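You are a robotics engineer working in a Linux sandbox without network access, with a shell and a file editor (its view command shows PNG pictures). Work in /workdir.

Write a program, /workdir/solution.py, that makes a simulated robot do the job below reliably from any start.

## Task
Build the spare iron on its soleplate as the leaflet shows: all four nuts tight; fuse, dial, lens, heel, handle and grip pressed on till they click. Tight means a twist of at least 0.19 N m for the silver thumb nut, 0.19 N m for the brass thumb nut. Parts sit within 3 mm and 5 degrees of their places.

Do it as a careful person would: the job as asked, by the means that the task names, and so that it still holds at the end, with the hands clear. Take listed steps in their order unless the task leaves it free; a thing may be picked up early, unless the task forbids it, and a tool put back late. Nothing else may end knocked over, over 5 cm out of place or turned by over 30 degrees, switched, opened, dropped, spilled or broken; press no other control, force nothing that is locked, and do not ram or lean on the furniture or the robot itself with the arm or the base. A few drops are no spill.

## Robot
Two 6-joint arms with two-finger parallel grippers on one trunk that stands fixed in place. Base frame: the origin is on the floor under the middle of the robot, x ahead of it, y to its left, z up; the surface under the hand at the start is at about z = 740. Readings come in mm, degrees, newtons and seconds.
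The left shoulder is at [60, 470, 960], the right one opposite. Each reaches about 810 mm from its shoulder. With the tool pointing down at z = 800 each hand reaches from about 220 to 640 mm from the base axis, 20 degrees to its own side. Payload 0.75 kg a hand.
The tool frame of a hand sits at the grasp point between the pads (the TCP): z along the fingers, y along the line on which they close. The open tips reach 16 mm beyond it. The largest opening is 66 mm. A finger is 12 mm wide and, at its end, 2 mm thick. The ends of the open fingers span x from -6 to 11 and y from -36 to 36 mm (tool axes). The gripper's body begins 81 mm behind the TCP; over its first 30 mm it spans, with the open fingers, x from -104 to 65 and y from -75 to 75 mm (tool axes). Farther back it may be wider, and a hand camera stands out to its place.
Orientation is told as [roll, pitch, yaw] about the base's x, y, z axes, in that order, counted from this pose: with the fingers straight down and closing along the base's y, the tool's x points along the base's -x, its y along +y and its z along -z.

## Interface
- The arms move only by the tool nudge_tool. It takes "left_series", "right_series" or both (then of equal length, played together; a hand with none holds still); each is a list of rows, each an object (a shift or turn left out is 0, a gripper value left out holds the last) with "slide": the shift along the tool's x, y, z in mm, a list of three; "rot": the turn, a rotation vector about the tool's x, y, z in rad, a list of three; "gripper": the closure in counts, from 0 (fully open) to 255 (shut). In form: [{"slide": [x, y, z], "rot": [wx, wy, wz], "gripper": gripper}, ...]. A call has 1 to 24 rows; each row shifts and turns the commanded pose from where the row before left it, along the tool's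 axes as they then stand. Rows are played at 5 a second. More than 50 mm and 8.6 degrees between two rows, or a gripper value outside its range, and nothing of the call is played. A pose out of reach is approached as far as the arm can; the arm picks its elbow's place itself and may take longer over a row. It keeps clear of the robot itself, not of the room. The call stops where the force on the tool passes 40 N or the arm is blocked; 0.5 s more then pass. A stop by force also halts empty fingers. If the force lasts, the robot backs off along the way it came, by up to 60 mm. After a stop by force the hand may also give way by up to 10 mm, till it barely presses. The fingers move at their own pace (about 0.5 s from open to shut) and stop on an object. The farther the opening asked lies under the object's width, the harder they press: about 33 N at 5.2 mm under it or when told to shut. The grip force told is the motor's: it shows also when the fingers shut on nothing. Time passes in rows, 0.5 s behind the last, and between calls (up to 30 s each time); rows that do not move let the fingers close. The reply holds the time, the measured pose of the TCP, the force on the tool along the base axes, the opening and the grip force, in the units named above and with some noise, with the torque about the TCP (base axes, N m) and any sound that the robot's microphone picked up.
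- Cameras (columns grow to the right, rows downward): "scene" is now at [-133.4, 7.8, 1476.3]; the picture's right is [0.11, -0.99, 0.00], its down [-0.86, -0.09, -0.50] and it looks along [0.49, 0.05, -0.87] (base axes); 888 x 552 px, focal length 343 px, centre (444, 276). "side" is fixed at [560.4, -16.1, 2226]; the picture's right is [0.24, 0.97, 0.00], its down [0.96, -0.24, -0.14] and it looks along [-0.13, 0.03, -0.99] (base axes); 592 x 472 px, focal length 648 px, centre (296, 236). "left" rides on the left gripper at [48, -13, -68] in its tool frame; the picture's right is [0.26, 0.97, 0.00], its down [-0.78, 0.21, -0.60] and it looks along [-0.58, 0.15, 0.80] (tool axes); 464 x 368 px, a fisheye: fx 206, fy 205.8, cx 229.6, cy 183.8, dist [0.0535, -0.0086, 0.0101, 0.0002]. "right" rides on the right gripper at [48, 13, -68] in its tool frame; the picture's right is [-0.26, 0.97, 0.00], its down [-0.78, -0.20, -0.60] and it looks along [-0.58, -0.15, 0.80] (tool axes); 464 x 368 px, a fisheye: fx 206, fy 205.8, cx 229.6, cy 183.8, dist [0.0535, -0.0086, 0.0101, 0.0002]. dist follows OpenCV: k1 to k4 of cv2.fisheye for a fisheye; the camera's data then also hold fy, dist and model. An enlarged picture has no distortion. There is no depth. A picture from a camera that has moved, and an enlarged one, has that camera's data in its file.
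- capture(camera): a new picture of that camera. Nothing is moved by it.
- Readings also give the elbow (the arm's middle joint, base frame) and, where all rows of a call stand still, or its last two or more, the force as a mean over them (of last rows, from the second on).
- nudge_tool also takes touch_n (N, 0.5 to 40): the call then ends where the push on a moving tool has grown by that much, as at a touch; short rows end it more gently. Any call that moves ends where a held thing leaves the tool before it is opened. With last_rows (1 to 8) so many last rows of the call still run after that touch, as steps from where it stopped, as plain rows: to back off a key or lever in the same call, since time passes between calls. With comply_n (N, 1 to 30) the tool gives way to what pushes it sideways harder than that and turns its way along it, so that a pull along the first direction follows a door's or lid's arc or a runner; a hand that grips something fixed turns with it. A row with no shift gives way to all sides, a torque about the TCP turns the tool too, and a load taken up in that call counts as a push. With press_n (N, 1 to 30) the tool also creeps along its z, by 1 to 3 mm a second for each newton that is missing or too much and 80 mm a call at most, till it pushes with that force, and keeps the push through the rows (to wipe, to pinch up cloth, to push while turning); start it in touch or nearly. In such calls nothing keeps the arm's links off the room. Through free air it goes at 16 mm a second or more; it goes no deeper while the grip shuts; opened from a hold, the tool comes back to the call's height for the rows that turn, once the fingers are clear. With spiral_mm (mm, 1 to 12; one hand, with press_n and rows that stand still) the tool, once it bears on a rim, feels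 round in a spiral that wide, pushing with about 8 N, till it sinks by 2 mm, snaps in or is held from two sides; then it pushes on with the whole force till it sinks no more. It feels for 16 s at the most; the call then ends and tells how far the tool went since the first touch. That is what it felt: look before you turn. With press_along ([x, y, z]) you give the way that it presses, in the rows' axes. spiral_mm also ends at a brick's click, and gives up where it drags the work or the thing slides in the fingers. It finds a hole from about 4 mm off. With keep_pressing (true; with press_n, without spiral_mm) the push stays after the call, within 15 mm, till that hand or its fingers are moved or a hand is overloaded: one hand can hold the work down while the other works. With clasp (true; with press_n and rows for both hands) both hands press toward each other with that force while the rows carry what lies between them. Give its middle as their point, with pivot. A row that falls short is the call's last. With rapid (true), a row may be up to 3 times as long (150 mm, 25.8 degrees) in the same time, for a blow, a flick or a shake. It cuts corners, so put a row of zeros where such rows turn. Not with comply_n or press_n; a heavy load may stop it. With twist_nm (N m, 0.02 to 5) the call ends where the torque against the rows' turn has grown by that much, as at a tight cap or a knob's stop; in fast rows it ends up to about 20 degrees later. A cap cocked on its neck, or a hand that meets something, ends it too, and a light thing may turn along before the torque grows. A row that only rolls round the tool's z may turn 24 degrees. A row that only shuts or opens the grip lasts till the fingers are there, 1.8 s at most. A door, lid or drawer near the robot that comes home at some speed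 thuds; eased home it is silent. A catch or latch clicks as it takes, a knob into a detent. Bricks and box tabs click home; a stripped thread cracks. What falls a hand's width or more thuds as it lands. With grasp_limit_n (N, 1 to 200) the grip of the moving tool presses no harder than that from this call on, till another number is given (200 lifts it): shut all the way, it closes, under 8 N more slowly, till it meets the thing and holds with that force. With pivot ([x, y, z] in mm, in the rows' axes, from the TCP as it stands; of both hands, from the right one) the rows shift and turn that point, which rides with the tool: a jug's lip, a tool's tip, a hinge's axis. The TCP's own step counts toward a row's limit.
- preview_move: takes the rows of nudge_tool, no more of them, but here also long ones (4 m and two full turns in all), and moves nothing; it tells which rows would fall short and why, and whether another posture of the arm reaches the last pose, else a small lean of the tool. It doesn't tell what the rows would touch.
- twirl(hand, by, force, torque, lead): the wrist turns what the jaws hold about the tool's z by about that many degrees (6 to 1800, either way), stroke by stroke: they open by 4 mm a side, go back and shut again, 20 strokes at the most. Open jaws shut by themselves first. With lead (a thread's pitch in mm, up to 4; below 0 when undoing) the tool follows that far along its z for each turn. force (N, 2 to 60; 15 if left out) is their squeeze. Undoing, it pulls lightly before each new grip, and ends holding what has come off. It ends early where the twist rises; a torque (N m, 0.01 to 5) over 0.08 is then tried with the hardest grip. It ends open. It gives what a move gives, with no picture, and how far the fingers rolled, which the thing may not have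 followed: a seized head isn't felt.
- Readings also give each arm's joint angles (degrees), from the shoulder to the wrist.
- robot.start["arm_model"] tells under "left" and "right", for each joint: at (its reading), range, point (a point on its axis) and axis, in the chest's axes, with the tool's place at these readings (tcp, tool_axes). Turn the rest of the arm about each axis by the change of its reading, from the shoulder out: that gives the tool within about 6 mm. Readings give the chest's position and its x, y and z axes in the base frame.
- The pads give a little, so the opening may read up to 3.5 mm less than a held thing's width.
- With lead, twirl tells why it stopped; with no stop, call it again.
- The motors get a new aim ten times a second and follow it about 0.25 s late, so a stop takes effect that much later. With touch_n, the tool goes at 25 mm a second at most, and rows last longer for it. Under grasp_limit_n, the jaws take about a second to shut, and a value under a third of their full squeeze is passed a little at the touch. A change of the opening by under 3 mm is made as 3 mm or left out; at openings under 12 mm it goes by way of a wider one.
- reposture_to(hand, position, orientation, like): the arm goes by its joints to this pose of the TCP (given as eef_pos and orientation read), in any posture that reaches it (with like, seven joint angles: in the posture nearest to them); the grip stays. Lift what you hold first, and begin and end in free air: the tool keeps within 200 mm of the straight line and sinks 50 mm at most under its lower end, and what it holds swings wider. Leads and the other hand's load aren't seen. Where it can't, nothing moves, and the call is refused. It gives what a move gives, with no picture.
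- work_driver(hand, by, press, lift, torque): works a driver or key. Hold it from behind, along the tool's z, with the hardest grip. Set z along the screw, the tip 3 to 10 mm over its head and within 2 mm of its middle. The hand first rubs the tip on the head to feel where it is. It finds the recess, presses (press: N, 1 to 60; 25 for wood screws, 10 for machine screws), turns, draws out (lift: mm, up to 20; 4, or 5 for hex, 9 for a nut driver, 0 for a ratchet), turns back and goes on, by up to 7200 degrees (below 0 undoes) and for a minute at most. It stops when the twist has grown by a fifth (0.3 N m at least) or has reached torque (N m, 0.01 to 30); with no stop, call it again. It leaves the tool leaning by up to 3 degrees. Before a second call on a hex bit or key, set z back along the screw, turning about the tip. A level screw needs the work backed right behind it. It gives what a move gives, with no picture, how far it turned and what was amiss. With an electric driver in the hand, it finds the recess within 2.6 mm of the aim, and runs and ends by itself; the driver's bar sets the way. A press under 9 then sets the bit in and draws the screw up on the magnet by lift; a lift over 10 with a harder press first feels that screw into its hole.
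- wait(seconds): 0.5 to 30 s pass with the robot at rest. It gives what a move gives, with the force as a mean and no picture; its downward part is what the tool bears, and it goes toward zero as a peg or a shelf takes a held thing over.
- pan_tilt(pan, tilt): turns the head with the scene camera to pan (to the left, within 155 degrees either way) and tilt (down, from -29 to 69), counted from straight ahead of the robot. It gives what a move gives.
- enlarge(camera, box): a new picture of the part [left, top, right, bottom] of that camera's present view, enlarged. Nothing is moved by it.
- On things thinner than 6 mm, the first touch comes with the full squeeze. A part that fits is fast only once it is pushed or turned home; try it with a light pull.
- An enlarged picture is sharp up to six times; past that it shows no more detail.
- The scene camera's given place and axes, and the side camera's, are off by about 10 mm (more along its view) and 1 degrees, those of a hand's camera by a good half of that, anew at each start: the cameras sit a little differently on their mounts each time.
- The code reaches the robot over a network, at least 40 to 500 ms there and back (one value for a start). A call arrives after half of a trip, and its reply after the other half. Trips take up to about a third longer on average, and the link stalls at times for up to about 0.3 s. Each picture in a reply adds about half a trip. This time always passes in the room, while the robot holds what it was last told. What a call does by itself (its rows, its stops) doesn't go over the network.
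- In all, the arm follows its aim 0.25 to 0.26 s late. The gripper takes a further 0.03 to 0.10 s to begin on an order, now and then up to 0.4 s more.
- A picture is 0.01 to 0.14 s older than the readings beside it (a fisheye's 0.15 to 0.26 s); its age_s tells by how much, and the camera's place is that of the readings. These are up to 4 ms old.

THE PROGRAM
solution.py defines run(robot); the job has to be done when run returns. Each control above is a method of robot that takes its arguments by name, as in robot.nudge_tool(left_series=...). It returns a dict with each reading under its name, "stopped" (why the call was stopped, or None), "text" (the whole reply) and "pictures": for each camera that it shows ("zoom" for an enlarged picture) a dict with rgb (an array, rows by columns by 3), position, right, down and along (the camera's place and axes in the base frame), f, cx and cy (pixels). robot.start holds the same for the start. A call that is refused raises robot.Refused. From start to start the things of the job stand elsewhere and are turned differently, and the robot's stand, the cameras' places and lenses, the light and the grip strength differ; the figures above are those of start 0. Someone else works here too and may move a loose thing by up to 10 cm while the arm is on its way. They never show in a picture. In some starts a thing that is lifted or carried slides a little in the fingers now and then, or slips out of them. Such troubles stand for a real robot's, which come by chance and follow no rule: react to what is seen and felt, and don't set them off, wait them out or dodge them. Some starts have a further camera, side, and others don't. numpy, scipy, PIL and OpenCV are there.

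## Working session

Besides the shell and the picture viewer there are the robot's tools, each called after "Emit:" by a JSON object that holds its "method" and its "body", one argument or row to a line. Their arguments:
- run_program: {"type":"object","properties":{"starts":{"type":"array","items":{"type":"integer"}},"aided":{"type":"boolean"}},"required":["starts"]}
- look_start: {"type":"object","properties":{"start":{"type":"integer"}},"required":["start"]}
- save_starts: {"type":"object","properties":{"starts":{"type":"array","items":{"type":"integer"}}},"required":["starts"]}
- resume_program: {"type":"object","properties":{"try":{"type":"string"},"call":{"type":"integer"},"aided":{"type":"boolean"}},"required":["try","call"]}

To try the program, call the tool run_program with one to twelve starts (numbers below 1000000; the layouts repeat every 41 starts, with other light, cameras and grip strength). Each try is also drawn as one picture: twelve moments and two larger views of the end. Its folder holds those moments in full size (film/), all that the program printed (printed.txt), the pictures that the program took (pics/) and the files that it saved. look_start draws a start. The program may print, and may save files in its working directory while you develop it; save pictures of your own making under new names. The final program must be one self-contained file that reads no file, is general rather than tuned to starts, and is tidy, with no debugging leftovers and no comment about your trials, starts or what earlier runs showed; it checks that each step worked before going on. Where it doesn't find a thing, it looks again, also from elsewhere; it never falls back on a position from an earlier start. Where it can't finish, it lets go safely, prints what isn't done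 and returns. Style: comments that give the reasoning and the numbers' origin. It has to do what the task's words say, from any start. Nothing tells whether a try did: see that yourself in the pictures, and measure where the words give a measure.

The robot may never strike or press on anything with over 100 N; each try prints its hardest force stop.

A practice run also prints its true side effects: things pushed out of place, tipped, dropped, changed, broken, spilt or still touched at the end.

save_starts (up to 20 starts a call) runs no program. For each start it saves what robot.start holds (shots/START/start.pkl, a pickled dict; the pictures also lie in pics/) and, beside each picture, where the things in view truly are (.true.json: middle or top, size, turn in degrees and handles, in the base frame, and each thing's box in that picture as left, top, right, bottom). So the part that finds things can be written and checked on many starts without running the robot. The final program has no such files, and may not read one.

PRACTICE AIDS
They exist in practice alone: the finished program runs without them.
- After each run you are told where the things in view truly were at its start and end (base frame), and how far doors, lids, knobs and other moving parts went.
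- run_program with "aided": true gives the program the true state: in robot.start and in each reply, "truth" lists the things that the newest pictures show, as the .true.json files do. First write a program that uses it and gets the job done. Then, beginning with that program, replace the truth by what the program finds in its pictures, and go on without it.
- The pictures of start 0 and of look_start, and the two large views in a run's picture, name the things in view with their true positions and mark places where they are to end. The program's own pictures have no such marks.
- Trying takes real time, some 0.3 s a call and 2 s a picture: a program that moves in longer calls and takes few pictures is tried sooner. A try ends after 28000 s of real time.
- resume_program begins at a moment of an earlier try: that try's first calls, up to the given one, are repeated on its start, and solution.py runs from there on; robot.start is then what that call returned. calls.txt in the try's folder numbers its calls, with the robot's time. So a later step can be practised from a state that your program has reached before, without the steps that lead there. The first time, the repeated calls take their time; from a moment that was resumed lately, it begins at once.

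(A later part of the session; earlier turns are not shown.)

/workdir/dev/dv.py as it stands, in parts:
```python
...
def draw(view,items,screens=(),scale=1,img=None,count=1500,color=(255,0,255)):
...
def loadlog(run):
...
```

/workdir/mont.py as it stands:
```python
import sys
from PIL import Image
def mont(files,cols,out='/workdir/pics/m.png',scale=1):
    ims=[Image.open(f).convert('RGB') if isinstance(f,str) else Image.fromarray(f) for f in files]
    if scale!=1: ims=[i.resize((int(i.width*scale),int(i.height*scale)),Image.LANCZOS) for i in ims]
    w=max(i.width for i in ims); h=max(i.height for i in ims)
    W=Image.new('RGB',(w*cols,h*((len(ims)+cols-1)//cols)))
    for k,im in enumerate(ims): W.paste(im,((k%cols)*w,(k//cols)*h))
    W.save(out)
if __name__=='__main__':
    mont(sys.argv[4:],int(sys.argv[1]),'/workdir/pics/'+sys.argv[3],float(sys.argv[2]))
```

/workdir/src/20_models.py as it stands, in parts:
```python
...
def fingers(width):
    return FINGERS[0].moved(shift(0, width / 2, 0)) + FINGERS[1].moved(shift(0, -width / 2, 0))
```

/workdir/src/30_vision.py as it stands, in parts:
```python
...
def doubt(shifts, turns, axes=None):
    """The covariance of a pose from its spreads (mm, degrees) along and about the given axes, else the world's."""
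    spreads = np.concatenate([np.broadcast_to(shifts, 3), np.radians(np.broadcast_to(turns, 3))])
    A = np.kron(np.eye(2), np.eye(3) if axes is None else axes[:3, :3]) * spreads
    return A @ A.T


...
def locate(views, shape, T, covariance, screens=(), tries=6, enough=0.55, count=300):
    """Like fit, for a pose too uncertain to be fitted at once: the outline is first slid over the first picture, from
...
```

```bash
cd /workdir/dev; head -12 /tmp/load.txt | tr '\n' ';'; echo; export OMP_NUM_THREADS=1 OPENBLAS_NUM_THREADS=1; grep -m2 -A1 nudge ../runs/011_start0/spy.txt | cut -c1-700; cat ../runs/011_start*/spy.txt | tr '|' '\n' | grep -v -E "^#|_force|_torque|_width|_joint|clock" | sed 's/[0-9.-]\+/N/g' | sort | uniq -c | sort -rn | head -20 | cut -c1-330; python3 - <<'EOF'
from dv import *
for run in ['011_start0','011_start20']:
  L=pickle.load(open('/workdir/runs/%s/log.pkl'%run,'rb'))
  for e in L:
    if e['tag']=='move' and abs(np.degrees(e['goal']-e['q'])).max()>0.9: print(e['n'],e['side'][0],np.degrees(e['goal']).round(0),np.degrees(e['goal']-e['q']).round(1),np.degrees(e['aim']-e['q']).round(1))
EOF
```

```text
00:58:39 0.11 324;00:58:54 0.08 327;00:59:09 0.06 313;00:59:24 0.05 275;00:59:39 0.20 613;00:59:54 0.15 730;01:00:09 0.53 1006;01:00:24 0.41 1113;01:00:39 0.53 1423;01:00:54 0.56 1458;01:01:09 0.44 1614;01:01:24 0.34 1634;
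#16 nudge_tool {'left_series': 11}
   clock: 11.5 | left_force: [-8.6, 3.8, 0.4] | left_torque: [0.04, 0.18, -0.22] | left_width: 65.9 | left_finger_force: 0.0 | left_joint angles: [24.3, 17.2, 0.0, 103.2, 50.2, 52.0, -5.5] | right_force: [5.2, -0.4, 0.9] | right_torque: [-0.03, 0.0, -0.03] | right_width: 65.9 | right_finger_force: 0.1 | right_joint angles: [-16.3, -33.9, 0.0, 123.1, -0.1, 91.8, -16.2] | left joints allow a turn about the tool's z of: [170.0, -180.0]
--
#19 nudge_tool {'left_series': 12}
   clock: 15.7 | left_force: [0.6, 0.5, 3.9] | left_torque: [0.07, 0.22, -0.03] | left_width: 65.9 | left_finger_force: 0.0 | left_joint angles: [38.8, 22.9, 0.0, 105.4, 20.8, 27.0, -42.5] | right_force: [4.3, -0.4, 1.6] | right_torque: [-0.01, -0.07, -0.03] | right_width: 65.9 | right_finger_force: 0.0 | right_joint angles: [-16.3, -34.0, 0.0, 123.2, 0.0, 91.8, -16.2] | left joints allow a turn about the tool's z of: [130.0, -220.0]
    280  right_mean force: [N, N, N] 
    280  left_mean force: [N, N, N] 
    166  left joints allow a turn about the tool's z of: [N, N]
    136  right joints allow a turn about the tool's z of: [N, N]
54 l [-56.  13. 153. 112.  36. -69.] [ 0.3 -0.5  0.4 -0.9 -0.3  1.3] [ 0.  -0.3 -0.  -0.6  0.1  0.7]
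70 l [-42. -12. 155.  53.  39. -21.] [-0.6  0.5 -0.1  1.  -0.  -1.6] [-0.5 -0.9  0.3  0.8 -0.2 -1.3]
135 l [-28.  24. 119. -40.  13.  59.] [-0.2 -0.1  0.1 -0.9 -0.8  1. ] [-0.3 -0.2  0.4 -1.2 -0.9  0.8]
143 l [ -29.   25.  112.  -28.   16. -134.] [-0.1 -0.1 -0.3  1.3 -0.3 -1.3] [-0.1 -0.1 -0.1  0.9 -0.4 -1.2]
152 l [-33.  14. 136.  83.  38. -40.] [-0.1  0.2 -0.2 -0.5  0.9  0.2] [-0.3  0.1 -0.  -0.4  0.5  0.1]
177 l [ -23.   36.   88.   -5.   27. -165.] [ 0.1 -0.1 -0.2  0.7  0.2 -1.1] [-0.  -2.4 -0.1  0.4 -0.1 -1. ]
207 l [-28.  43.  86.  62.  42. -99.] [ 0.1 -0.1 -0.1 -0.5  0.1  0.9] [-0.2 -0.4 -0.7  0.   0.5  0.1]
255 r [ 55.  -3. 143.  12.  11. -20.] [ 0.4 -0.3  0.2 -1.1 -0.6  1.1] [ 0.2  0.1  0.3 -0.8 -0.9  1. ]
290 r [  23.    7.  150. -114.   12.  131.] [-0.2 -0.8  0.2  2.7 -0.7 -2.6] [-0.4 -0.5  0.3  2.6 -0.  -2.8]
299 r [  2.   7. 145.  83.  15.  68.] [-0.3 -0.4 -0.1 -1.4 -0.   1.2] [-0.1 -1.9  0.1 -1.4 -0.3  1.3]
312 r [  4.  18. 122.  60.  46. 149.] [-0.2 -0.5  0.3  1.2  0.1  0.2] [-0.2 -0.4 -0.5  0.  -0.2  0.2]
324 r [ 22.  14. 135. -73.  12.  88.] [-0.1  0.1  0.1  1.1  0.2 -0.7] [-0.2 -1.8  0.   0.5  0.1 -1. ]
329 r [-12.  25. 123.  69.  43. 137.] [ 0.  -0.  -0.   0.4  0.1  1.2] [-0.2  0.  -0.9 -0.2 -0.   0.4]
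341 r [ 38.  18. 123. -84.  25.  19.] [ 0.1 -0.1 -0.1  1.3  0.1 -1.3] [-0.1 -2.2 -0.2  0.8 -0.1 -1.2]
26 l [-25.  50.  55. -31.  72.  88.] [ 0.  -0.5  1.  -0.5 -0.9 -0.3] [ 0.1 -0.7 -0.2 -0.5 -0.7  0.1]
```

```bash
cd /workdir/dev && export OMP_NUM_THREADS=1 OPENBLAS_NUM_THREADS=1; python3 - <<'EOF'
from dv import *
ims=[]
for s in (0,33,37,9,39,30,7,8,10,11,20,24):
  L=loadlog('011_start%d'%s)
  for e in L:
    if e['tag']=='mount':
        v=e['v']; v.T=e['told']; t=time.time()
        f=locate([v],fingers(65.9),np.eye(4),doubt(4.5,0.5),tries=12,enough=0.52,count=500)
        g=locate([v],fingers(65.9),np.eye(4),doubt(4.5,0.6),tries=40,enough=0.9,count=500)
        print(s,e['side'],'%.2f %.2f'%(f.support,g.support),f.step[:3],g.step[:3],np.degrees(g.step[3:]))
        if s in(20,24,7) : ims.append(draw(v,[(fingers(65.9),f.T)],scale=1))
mont(ims,3,'/workdir/pics/n6.png',1.2)
EOF
```

```text
0 left 0.50 0.50 [ 6.37 -0.1   4.33] [ 6.38 -0.12  4.33] [-0.26 -0.24  0.26]
0 right 0.53 0.54 [ 2.63  5.29 -0.64] [ 2.64  5.28 -0.65] [-0.51 -0.71 -0.03]
33 left 0.50 0.50 [-6.87  2.05 -2.6 ] [-6.86  2.01 -2.63] [ 0.24 -0.28 -0.29]
33 right 0.54 0.55 [-8.13  0.67  3.74] [-8.14  0.68  3.73] [ 0.09 -1.09 -0.09]
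37 left 0.48 0.50 [-2.64  3.75  7.59] [-2.6   3.07  7.63] [-0.82 -1.03 -0.6 ]
37 right 0.54 0.55 [-3.85 -2.81  2.24] [-3.86 -2.82  2.23] [ 0.73 -0.75 -0.33]
9 left 0.50 0.51 [-5.4   6.18  0.39] [-5.38  6.24  0.42] [-0.78 -0.86  0.39]
9 right 0.55 0.56 [-0.29  3.17 -2.09] [-0.27  3.12 -2.09] [-0.3  -0.41 -0.25]
39 left 0.53 0.52 [ 1.8  -1.89 -3.89] [ 1.78 -1.86 -3.9 ] [ 0.02 -0.13  0.17]
39 right 0.52 0.53 [4.84 0.17 3.46] [4.86 0.19 3.46] [-0.27 -0.71 -0.12]
30 left 0.52 0.53 [-2.54 -9.06 -1.82] [-2.48 -9.01 -1.83] [ 0.25 -0.25  0.06]
30 right 0.54 0.54 [-5.07  0.68  3.71] [-5.08  0.66  3.71] [ 0.36 -0.63 -0.15]
7 left 0.50 0.58 [ 2.92  0.49 -8.59] [ 3.05  0.58 -9.38] [ 0.06 -0.57  0.68]
7 right 0.54 0.54 [ 5.5  -0.61 -8.48] [ 5.45 -0.68 -8.52] [ 0.19 -0.07 -0.6 ]
8 left 0.48 0.49 [ 1.22 -1.01  5.4 ] [ 1.25 -1.02  5.38] [-0.28 -0.9  -0.09]
8 right 0.54 0.55 [-1.49  4.84  5.62] [-1.47  4.88  5.6 ] [ 0.31 -0.58  0.15]
10 left 0.50 0.50 [-0.55 -5.77  0.08] [-0.54 -5.76  0.09] [-0.27 -0.66  0.28]
10 right 0.54 0.56 [ 0.46 -4.91 -4.71] [ 0.49 -4.98 -4.72] [ 0.06 -0.03 -0.83]
11 left 0.53 0.53 [ 3.37  4.16 -1.78] [ 3.39  4.08 -1.76] [-0.13 -0.37  0.28]
11 right 0.52 0.52 [ 5.06 -6.37  5.6 ] [ 5.14 -5.77  5.58] [ 0.29 -0.28  0.33]
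20 left 0.44 0.52 [-5.03 -2.9  10.08] [-5.15 -2.99 10.6 ] [-0.08 -0.68 -0.22]
20 right 0.52 0.53 [-5.26 -0.1   1.11] [-5.26 -0.39  1.09] [-0.01 -0.6  -0.25]
24 left 0.32 0.32 [-2.79 -5.35 -7.63] [-2.8  -5.38 -7.6 ] [-0.25  0.15 -0.02]
24 right 0.57 0.57 [ 3.31  4.75 -7.61] [ 3.3   4.74 -7.59] [ 0.45 -0.57 -0.49]
```

View /workdir/pics/n6.png

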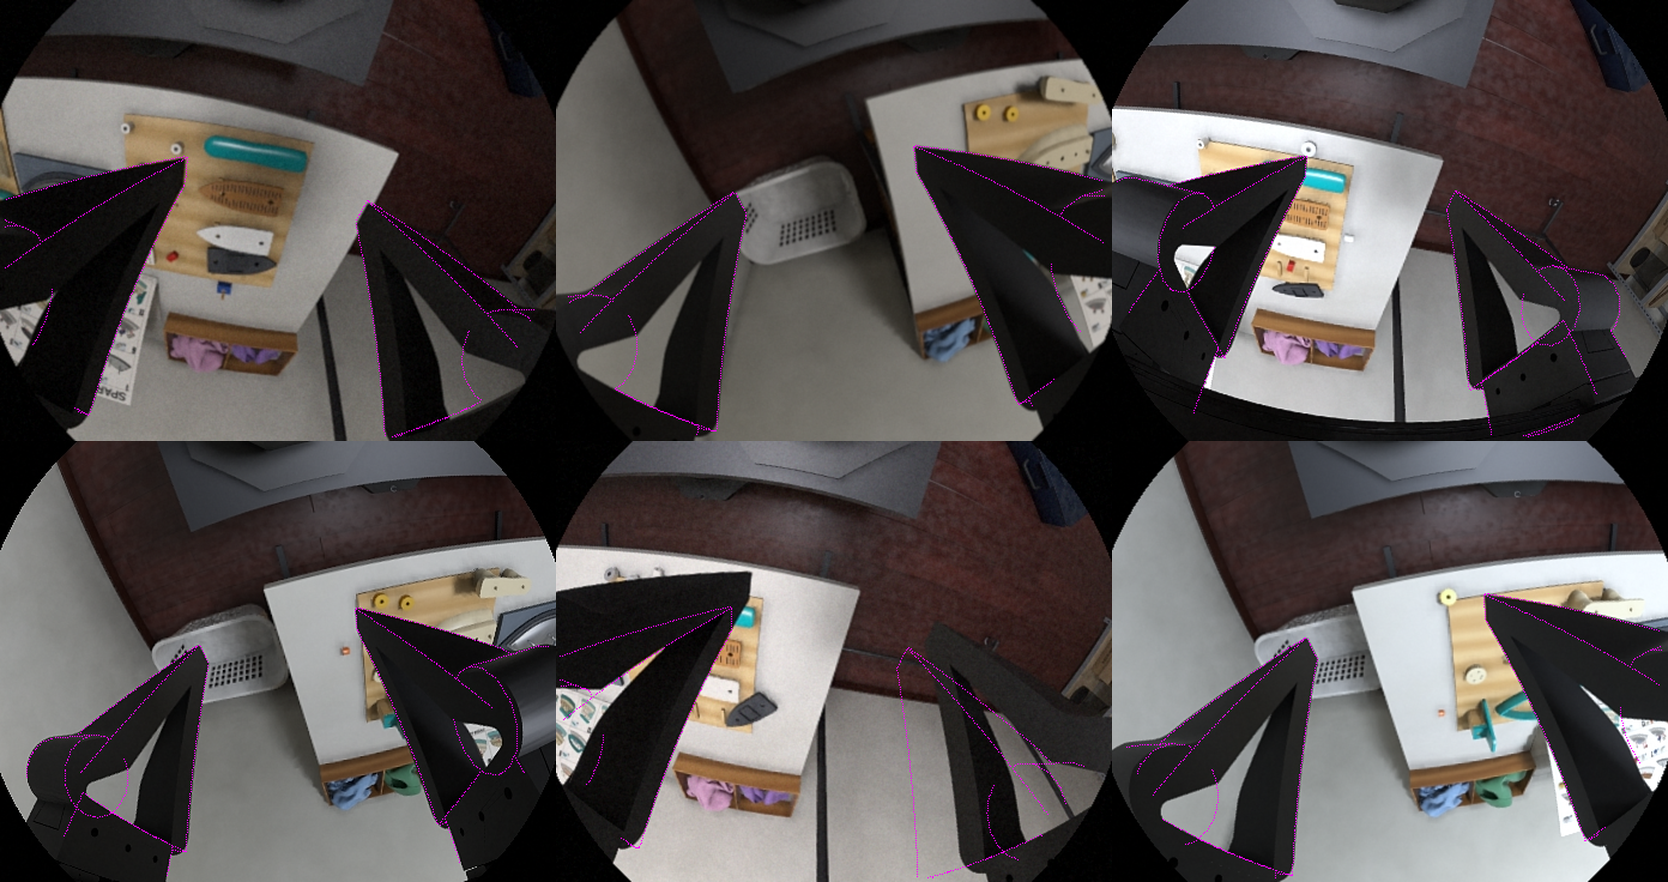

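```bash
cd /workdir/dev && export OMP_NUM_THREADS=1 OPENBLAS_NUM_THREADS=1; cat >> dv.py <<'EOF'
def bright(rgb):
    k=200/np.percentile(rgb.max(2),97); return np.clip(rgb*max(k,1),0,255).astype(np.uint8)
EOF
python3 - <<'EOF'
from dv import *
L=loadlog('011_start0')
P=[e for e in L if e['tag']=='part']
import collections; print(collections.Counter(e['name'] for e in P))
def M(names,out):
    mont([bright(e['v'].rgb) for n in names for e in [e for e in P if e['name']==n][:4]],4,'/workdir/pics/'+out,0.9)
M(['white terminal block','blue thermostat','black pressure plate','brown heating element'],'n7.png')
M(['cream hood','teal skirt','handle','heel'],'n8.png')
M(['heat dial','orange lamp lens','brass thumb nut','grip'],'n9.png')
EOF
```

```text
Counter({'silver thumb nut': 8, 'white spacer': 4, 'grip': 4, 'brown heating element': 4, 'pegs': 4, 'white insulating plate': 4, 'white terminal block': 4, 'black pressure plate': 4, 'blue thermostat': 4, 'handle': 4, 'brass thumb nut': 4, 'orange lamp lens': 4, 'cream hood': 4, 'heat dial': 4, 'teal skirt': 4, 'heel': 4})
```

View /workdir/pics/n7.png

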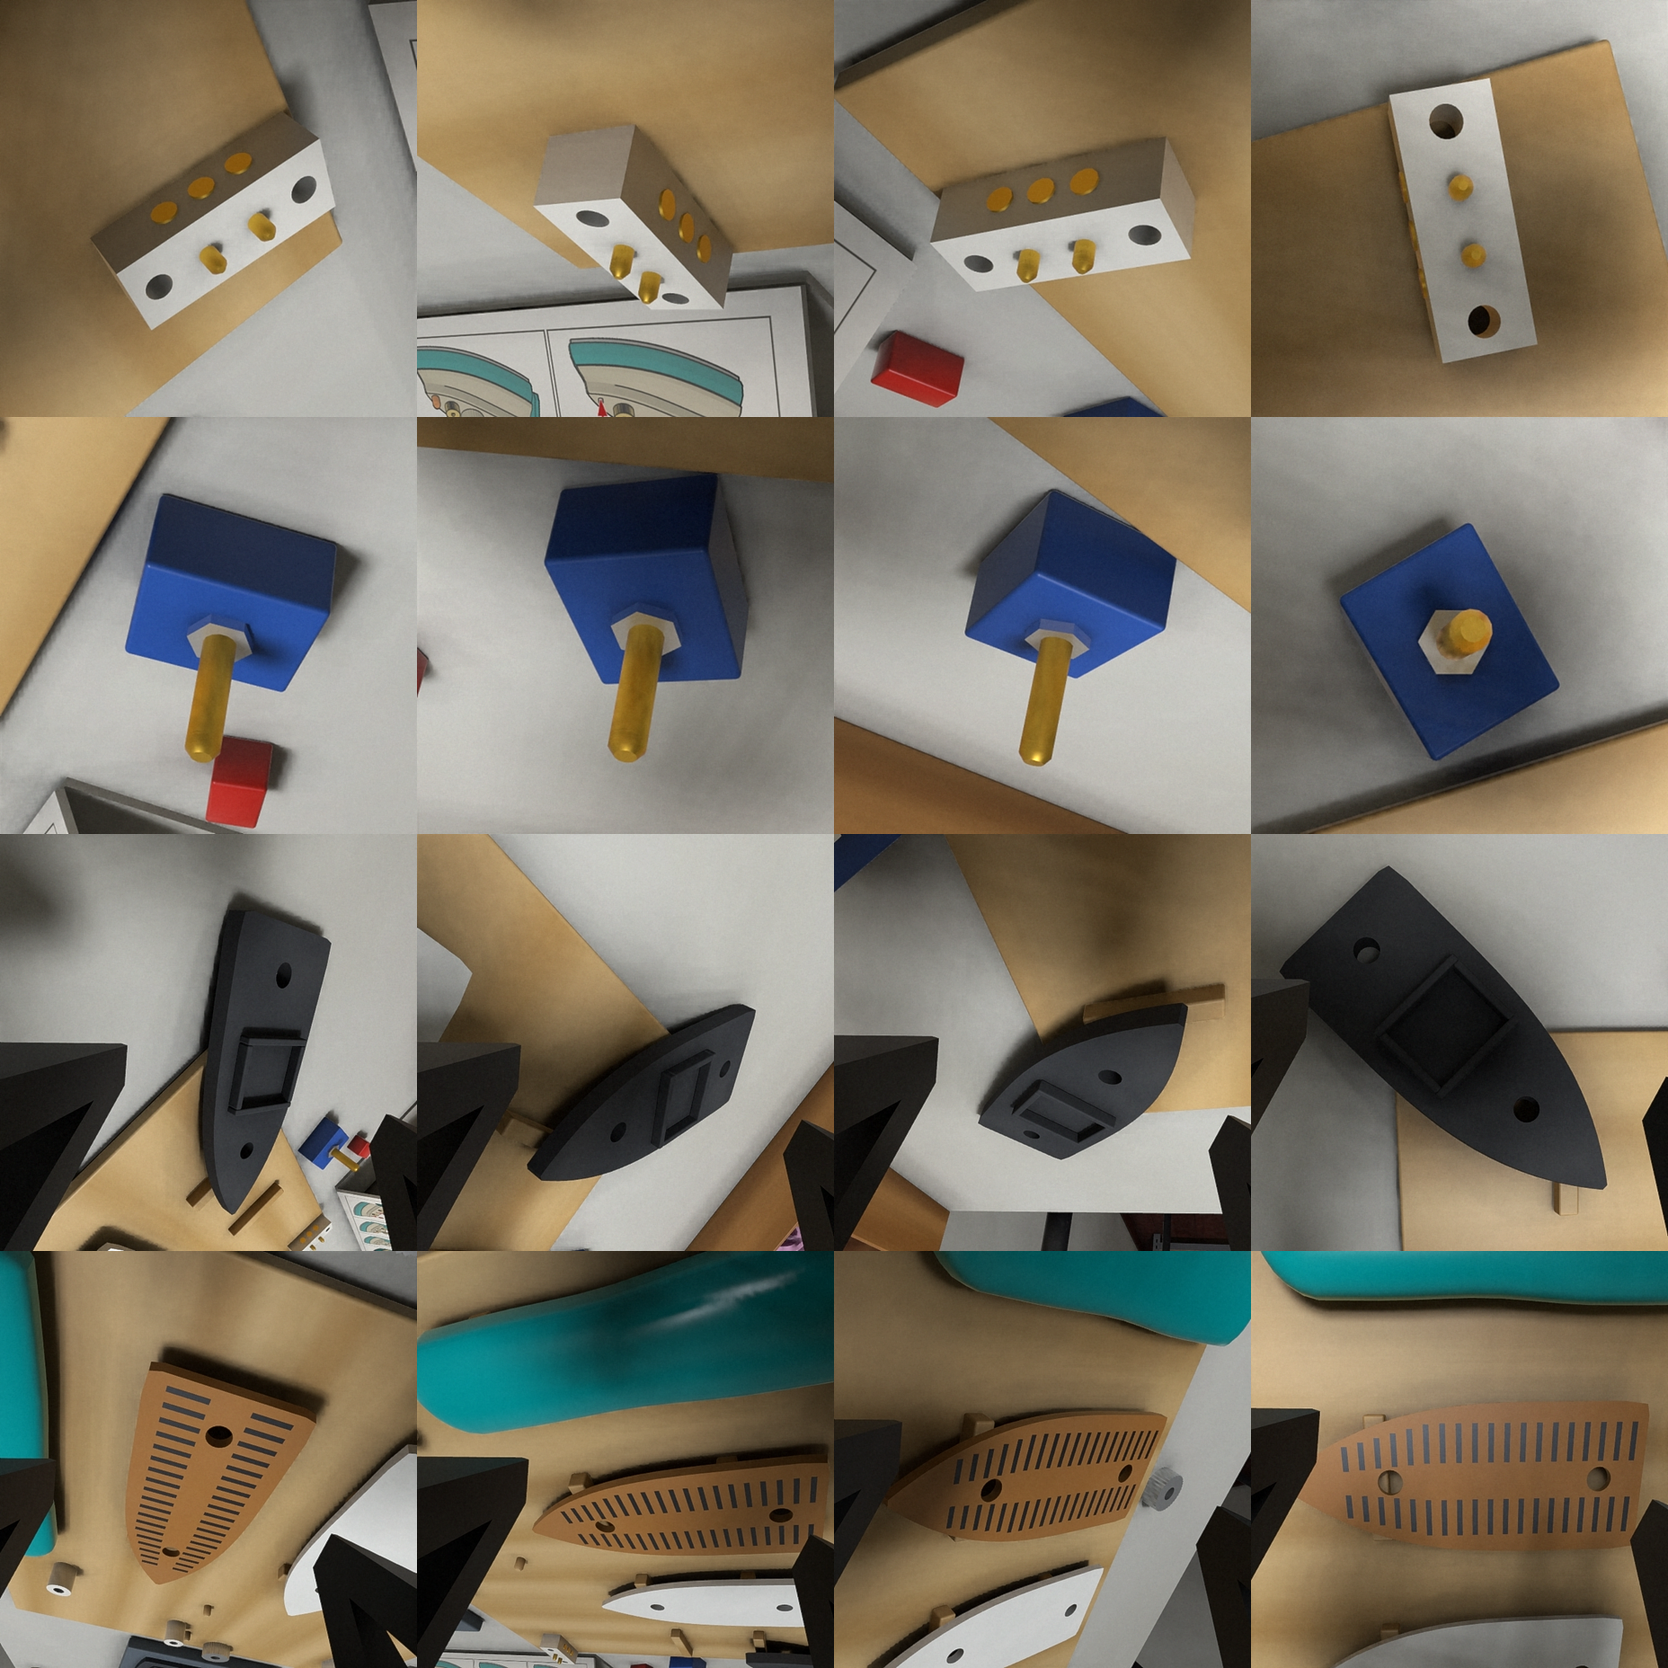

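View /workdir/pics/n8.png

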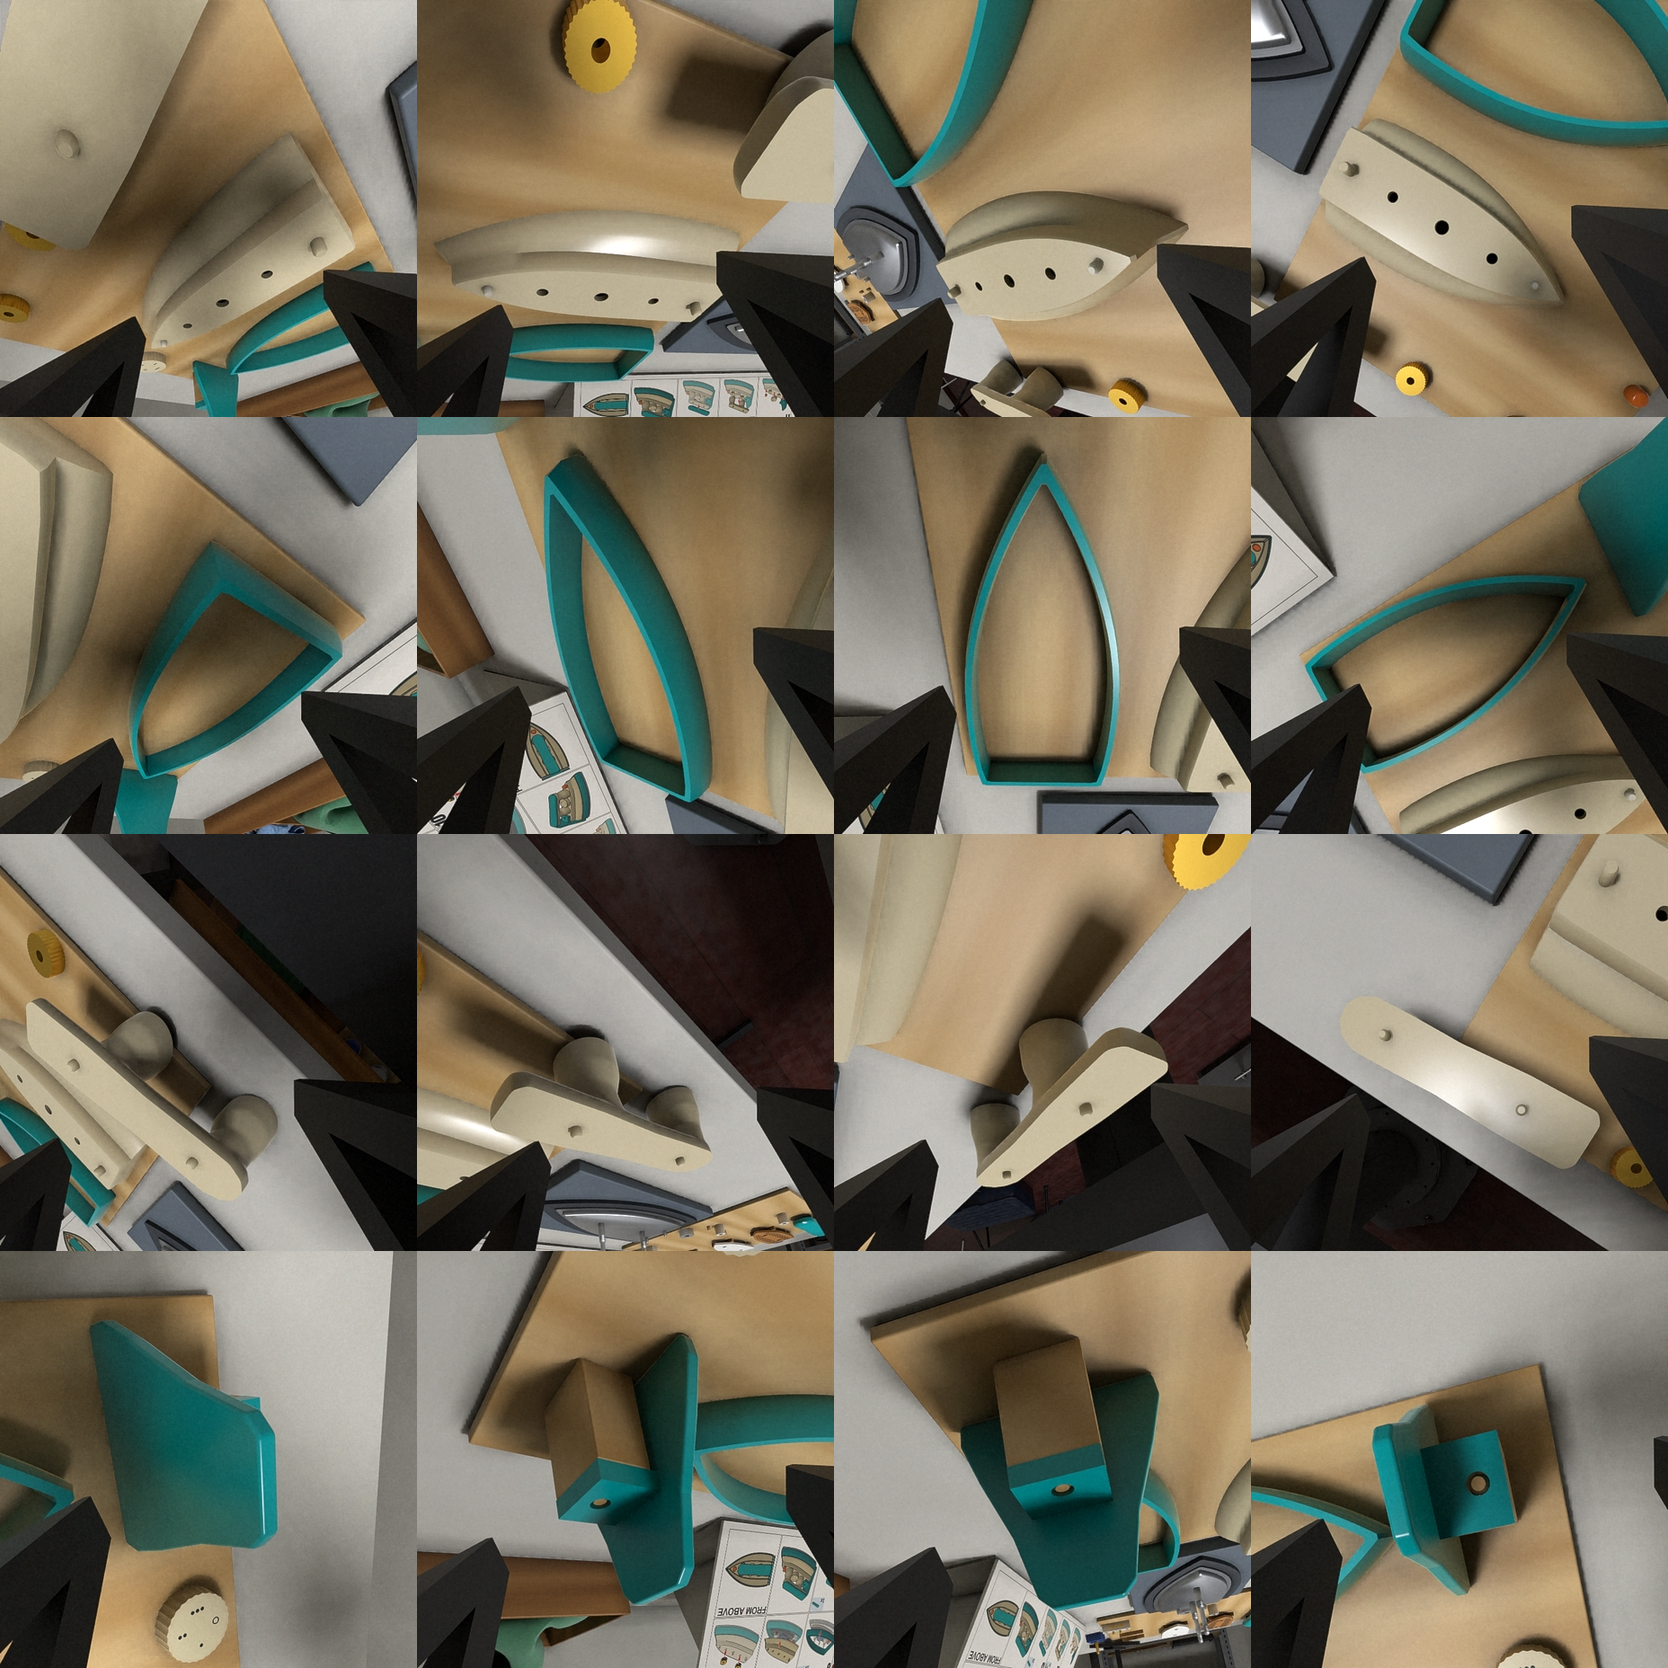

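View /workdir/pics/n9.png

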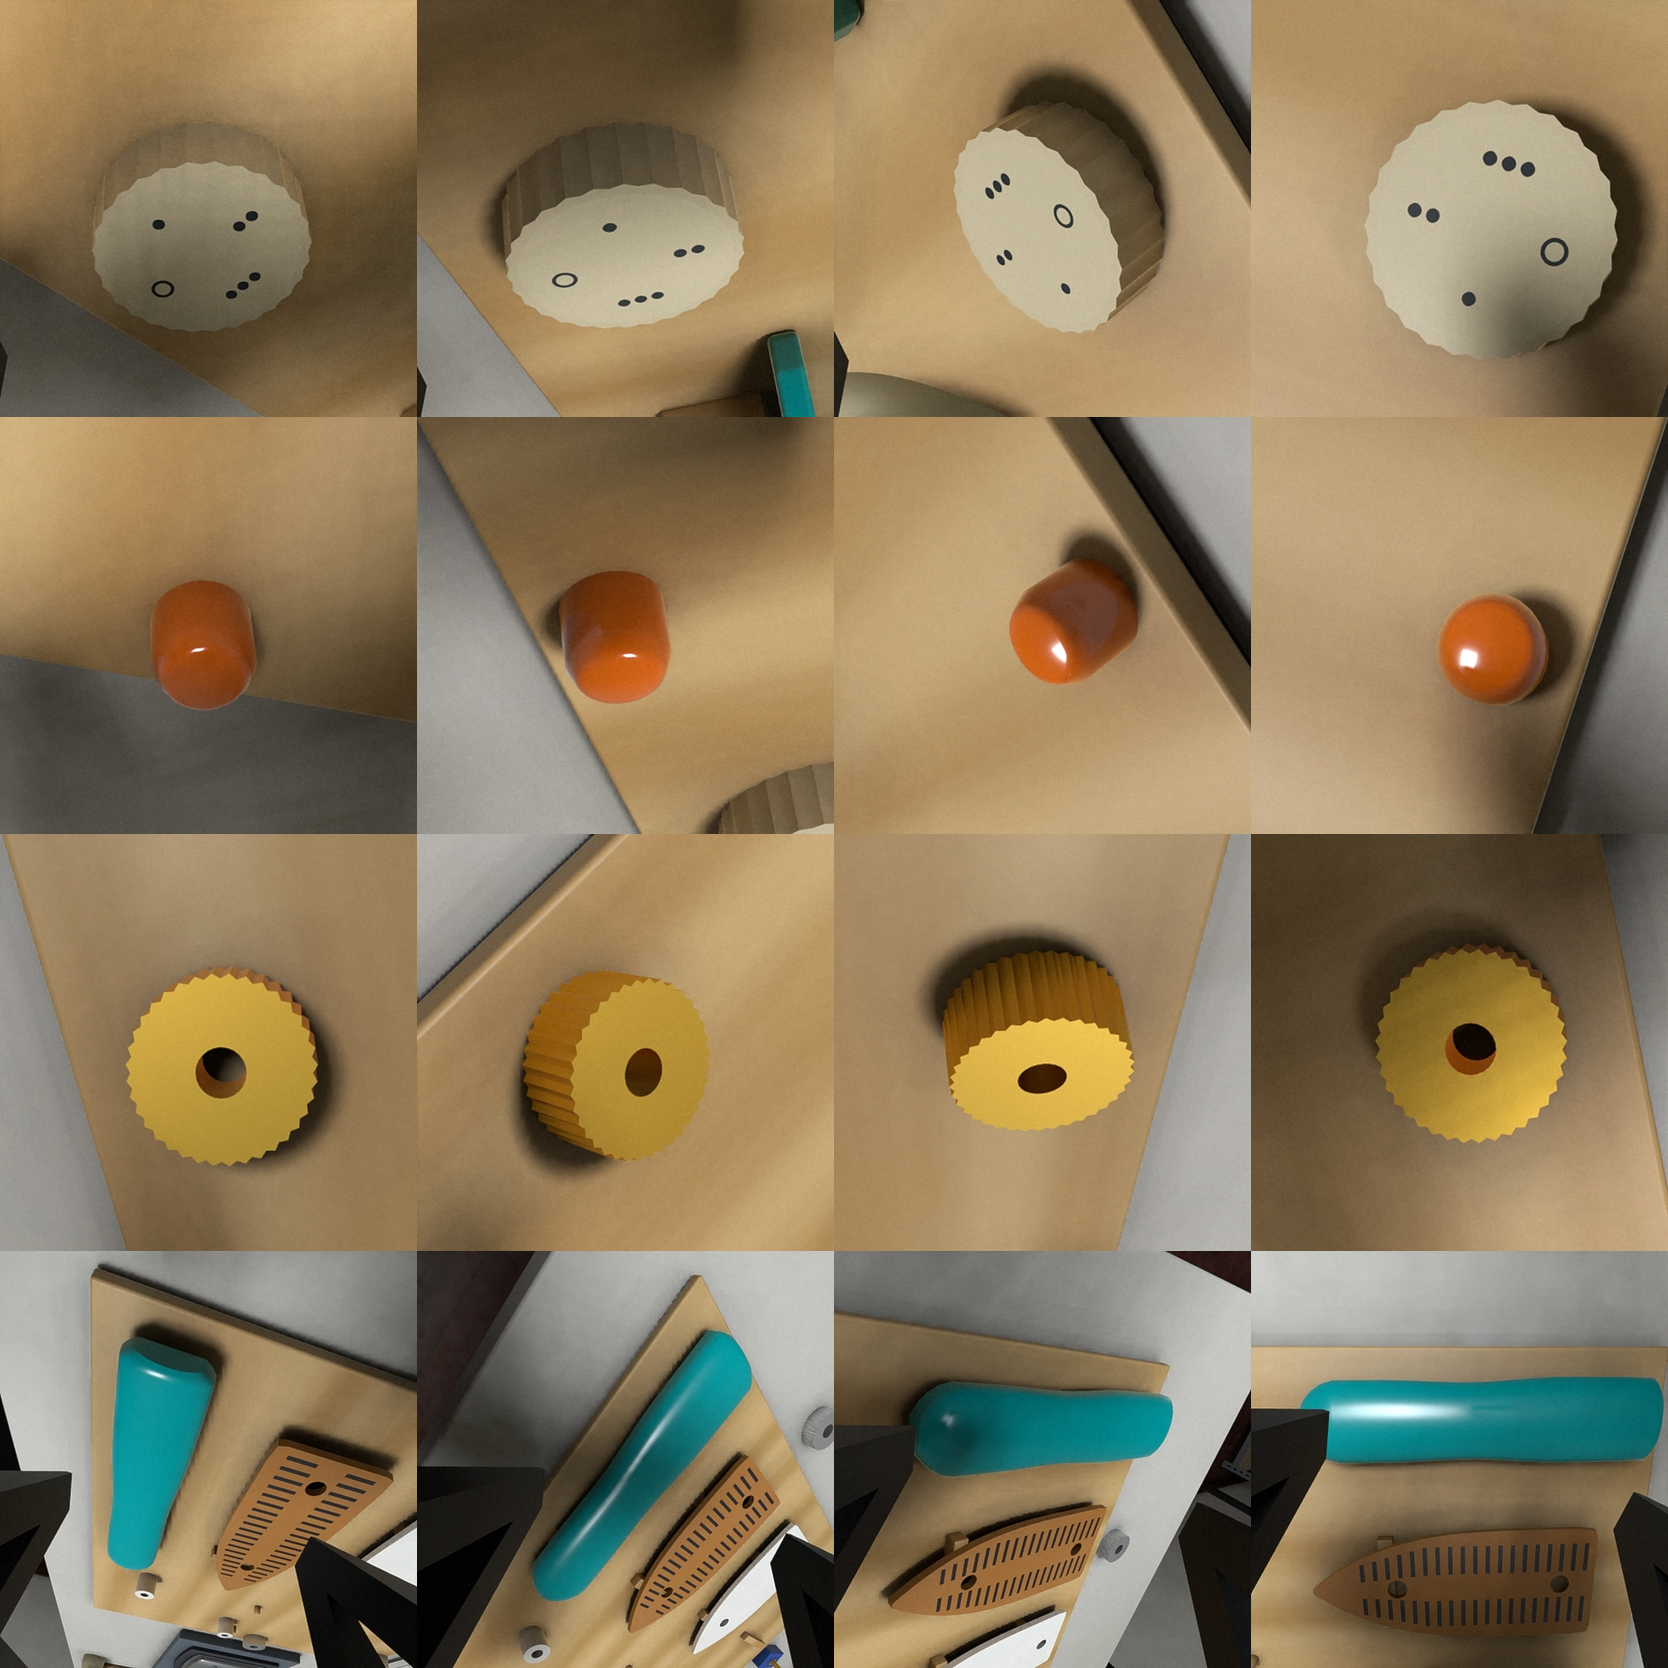

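```bash
cd /workdir/dev && export OMP_NUM_THREADS=1 OPENBLAS_NUM_THREADS=1; python3 - <<'EOF'
from dv import *
ims=[]
for s,names in ((33,('red fuse','orange lamp lens')),(9,('red fuse',)),(37,('white terminal block','orange lamp lens')),(30,('white terminal block',))):
    L=loadlog('011_start%d'%s)
    for n in names: 
        x=[bright(e['v'].rgb) for e in L if e['tag']=='part' and e['name']==n][:4]; print(s,n,len(x)); ims+=x
L=loadlog('011_start0'); ims+=[bright(e['v'].rgb) for e in L if e['tag']=='part' and e['name']=='pegs'][:2]+[bright(e['v'].rgb) for e in L if e['tag']=='jig'][:2]
mont(ims,6,'/workdir/pics/n10.png',0.62)
EOF
```

```text
33 red fuse 4
33 orange lamp lens 0
9 red fuse 4
37 white terminal block 4
37 orange lamp lens 0
30 white terminal block 4
```

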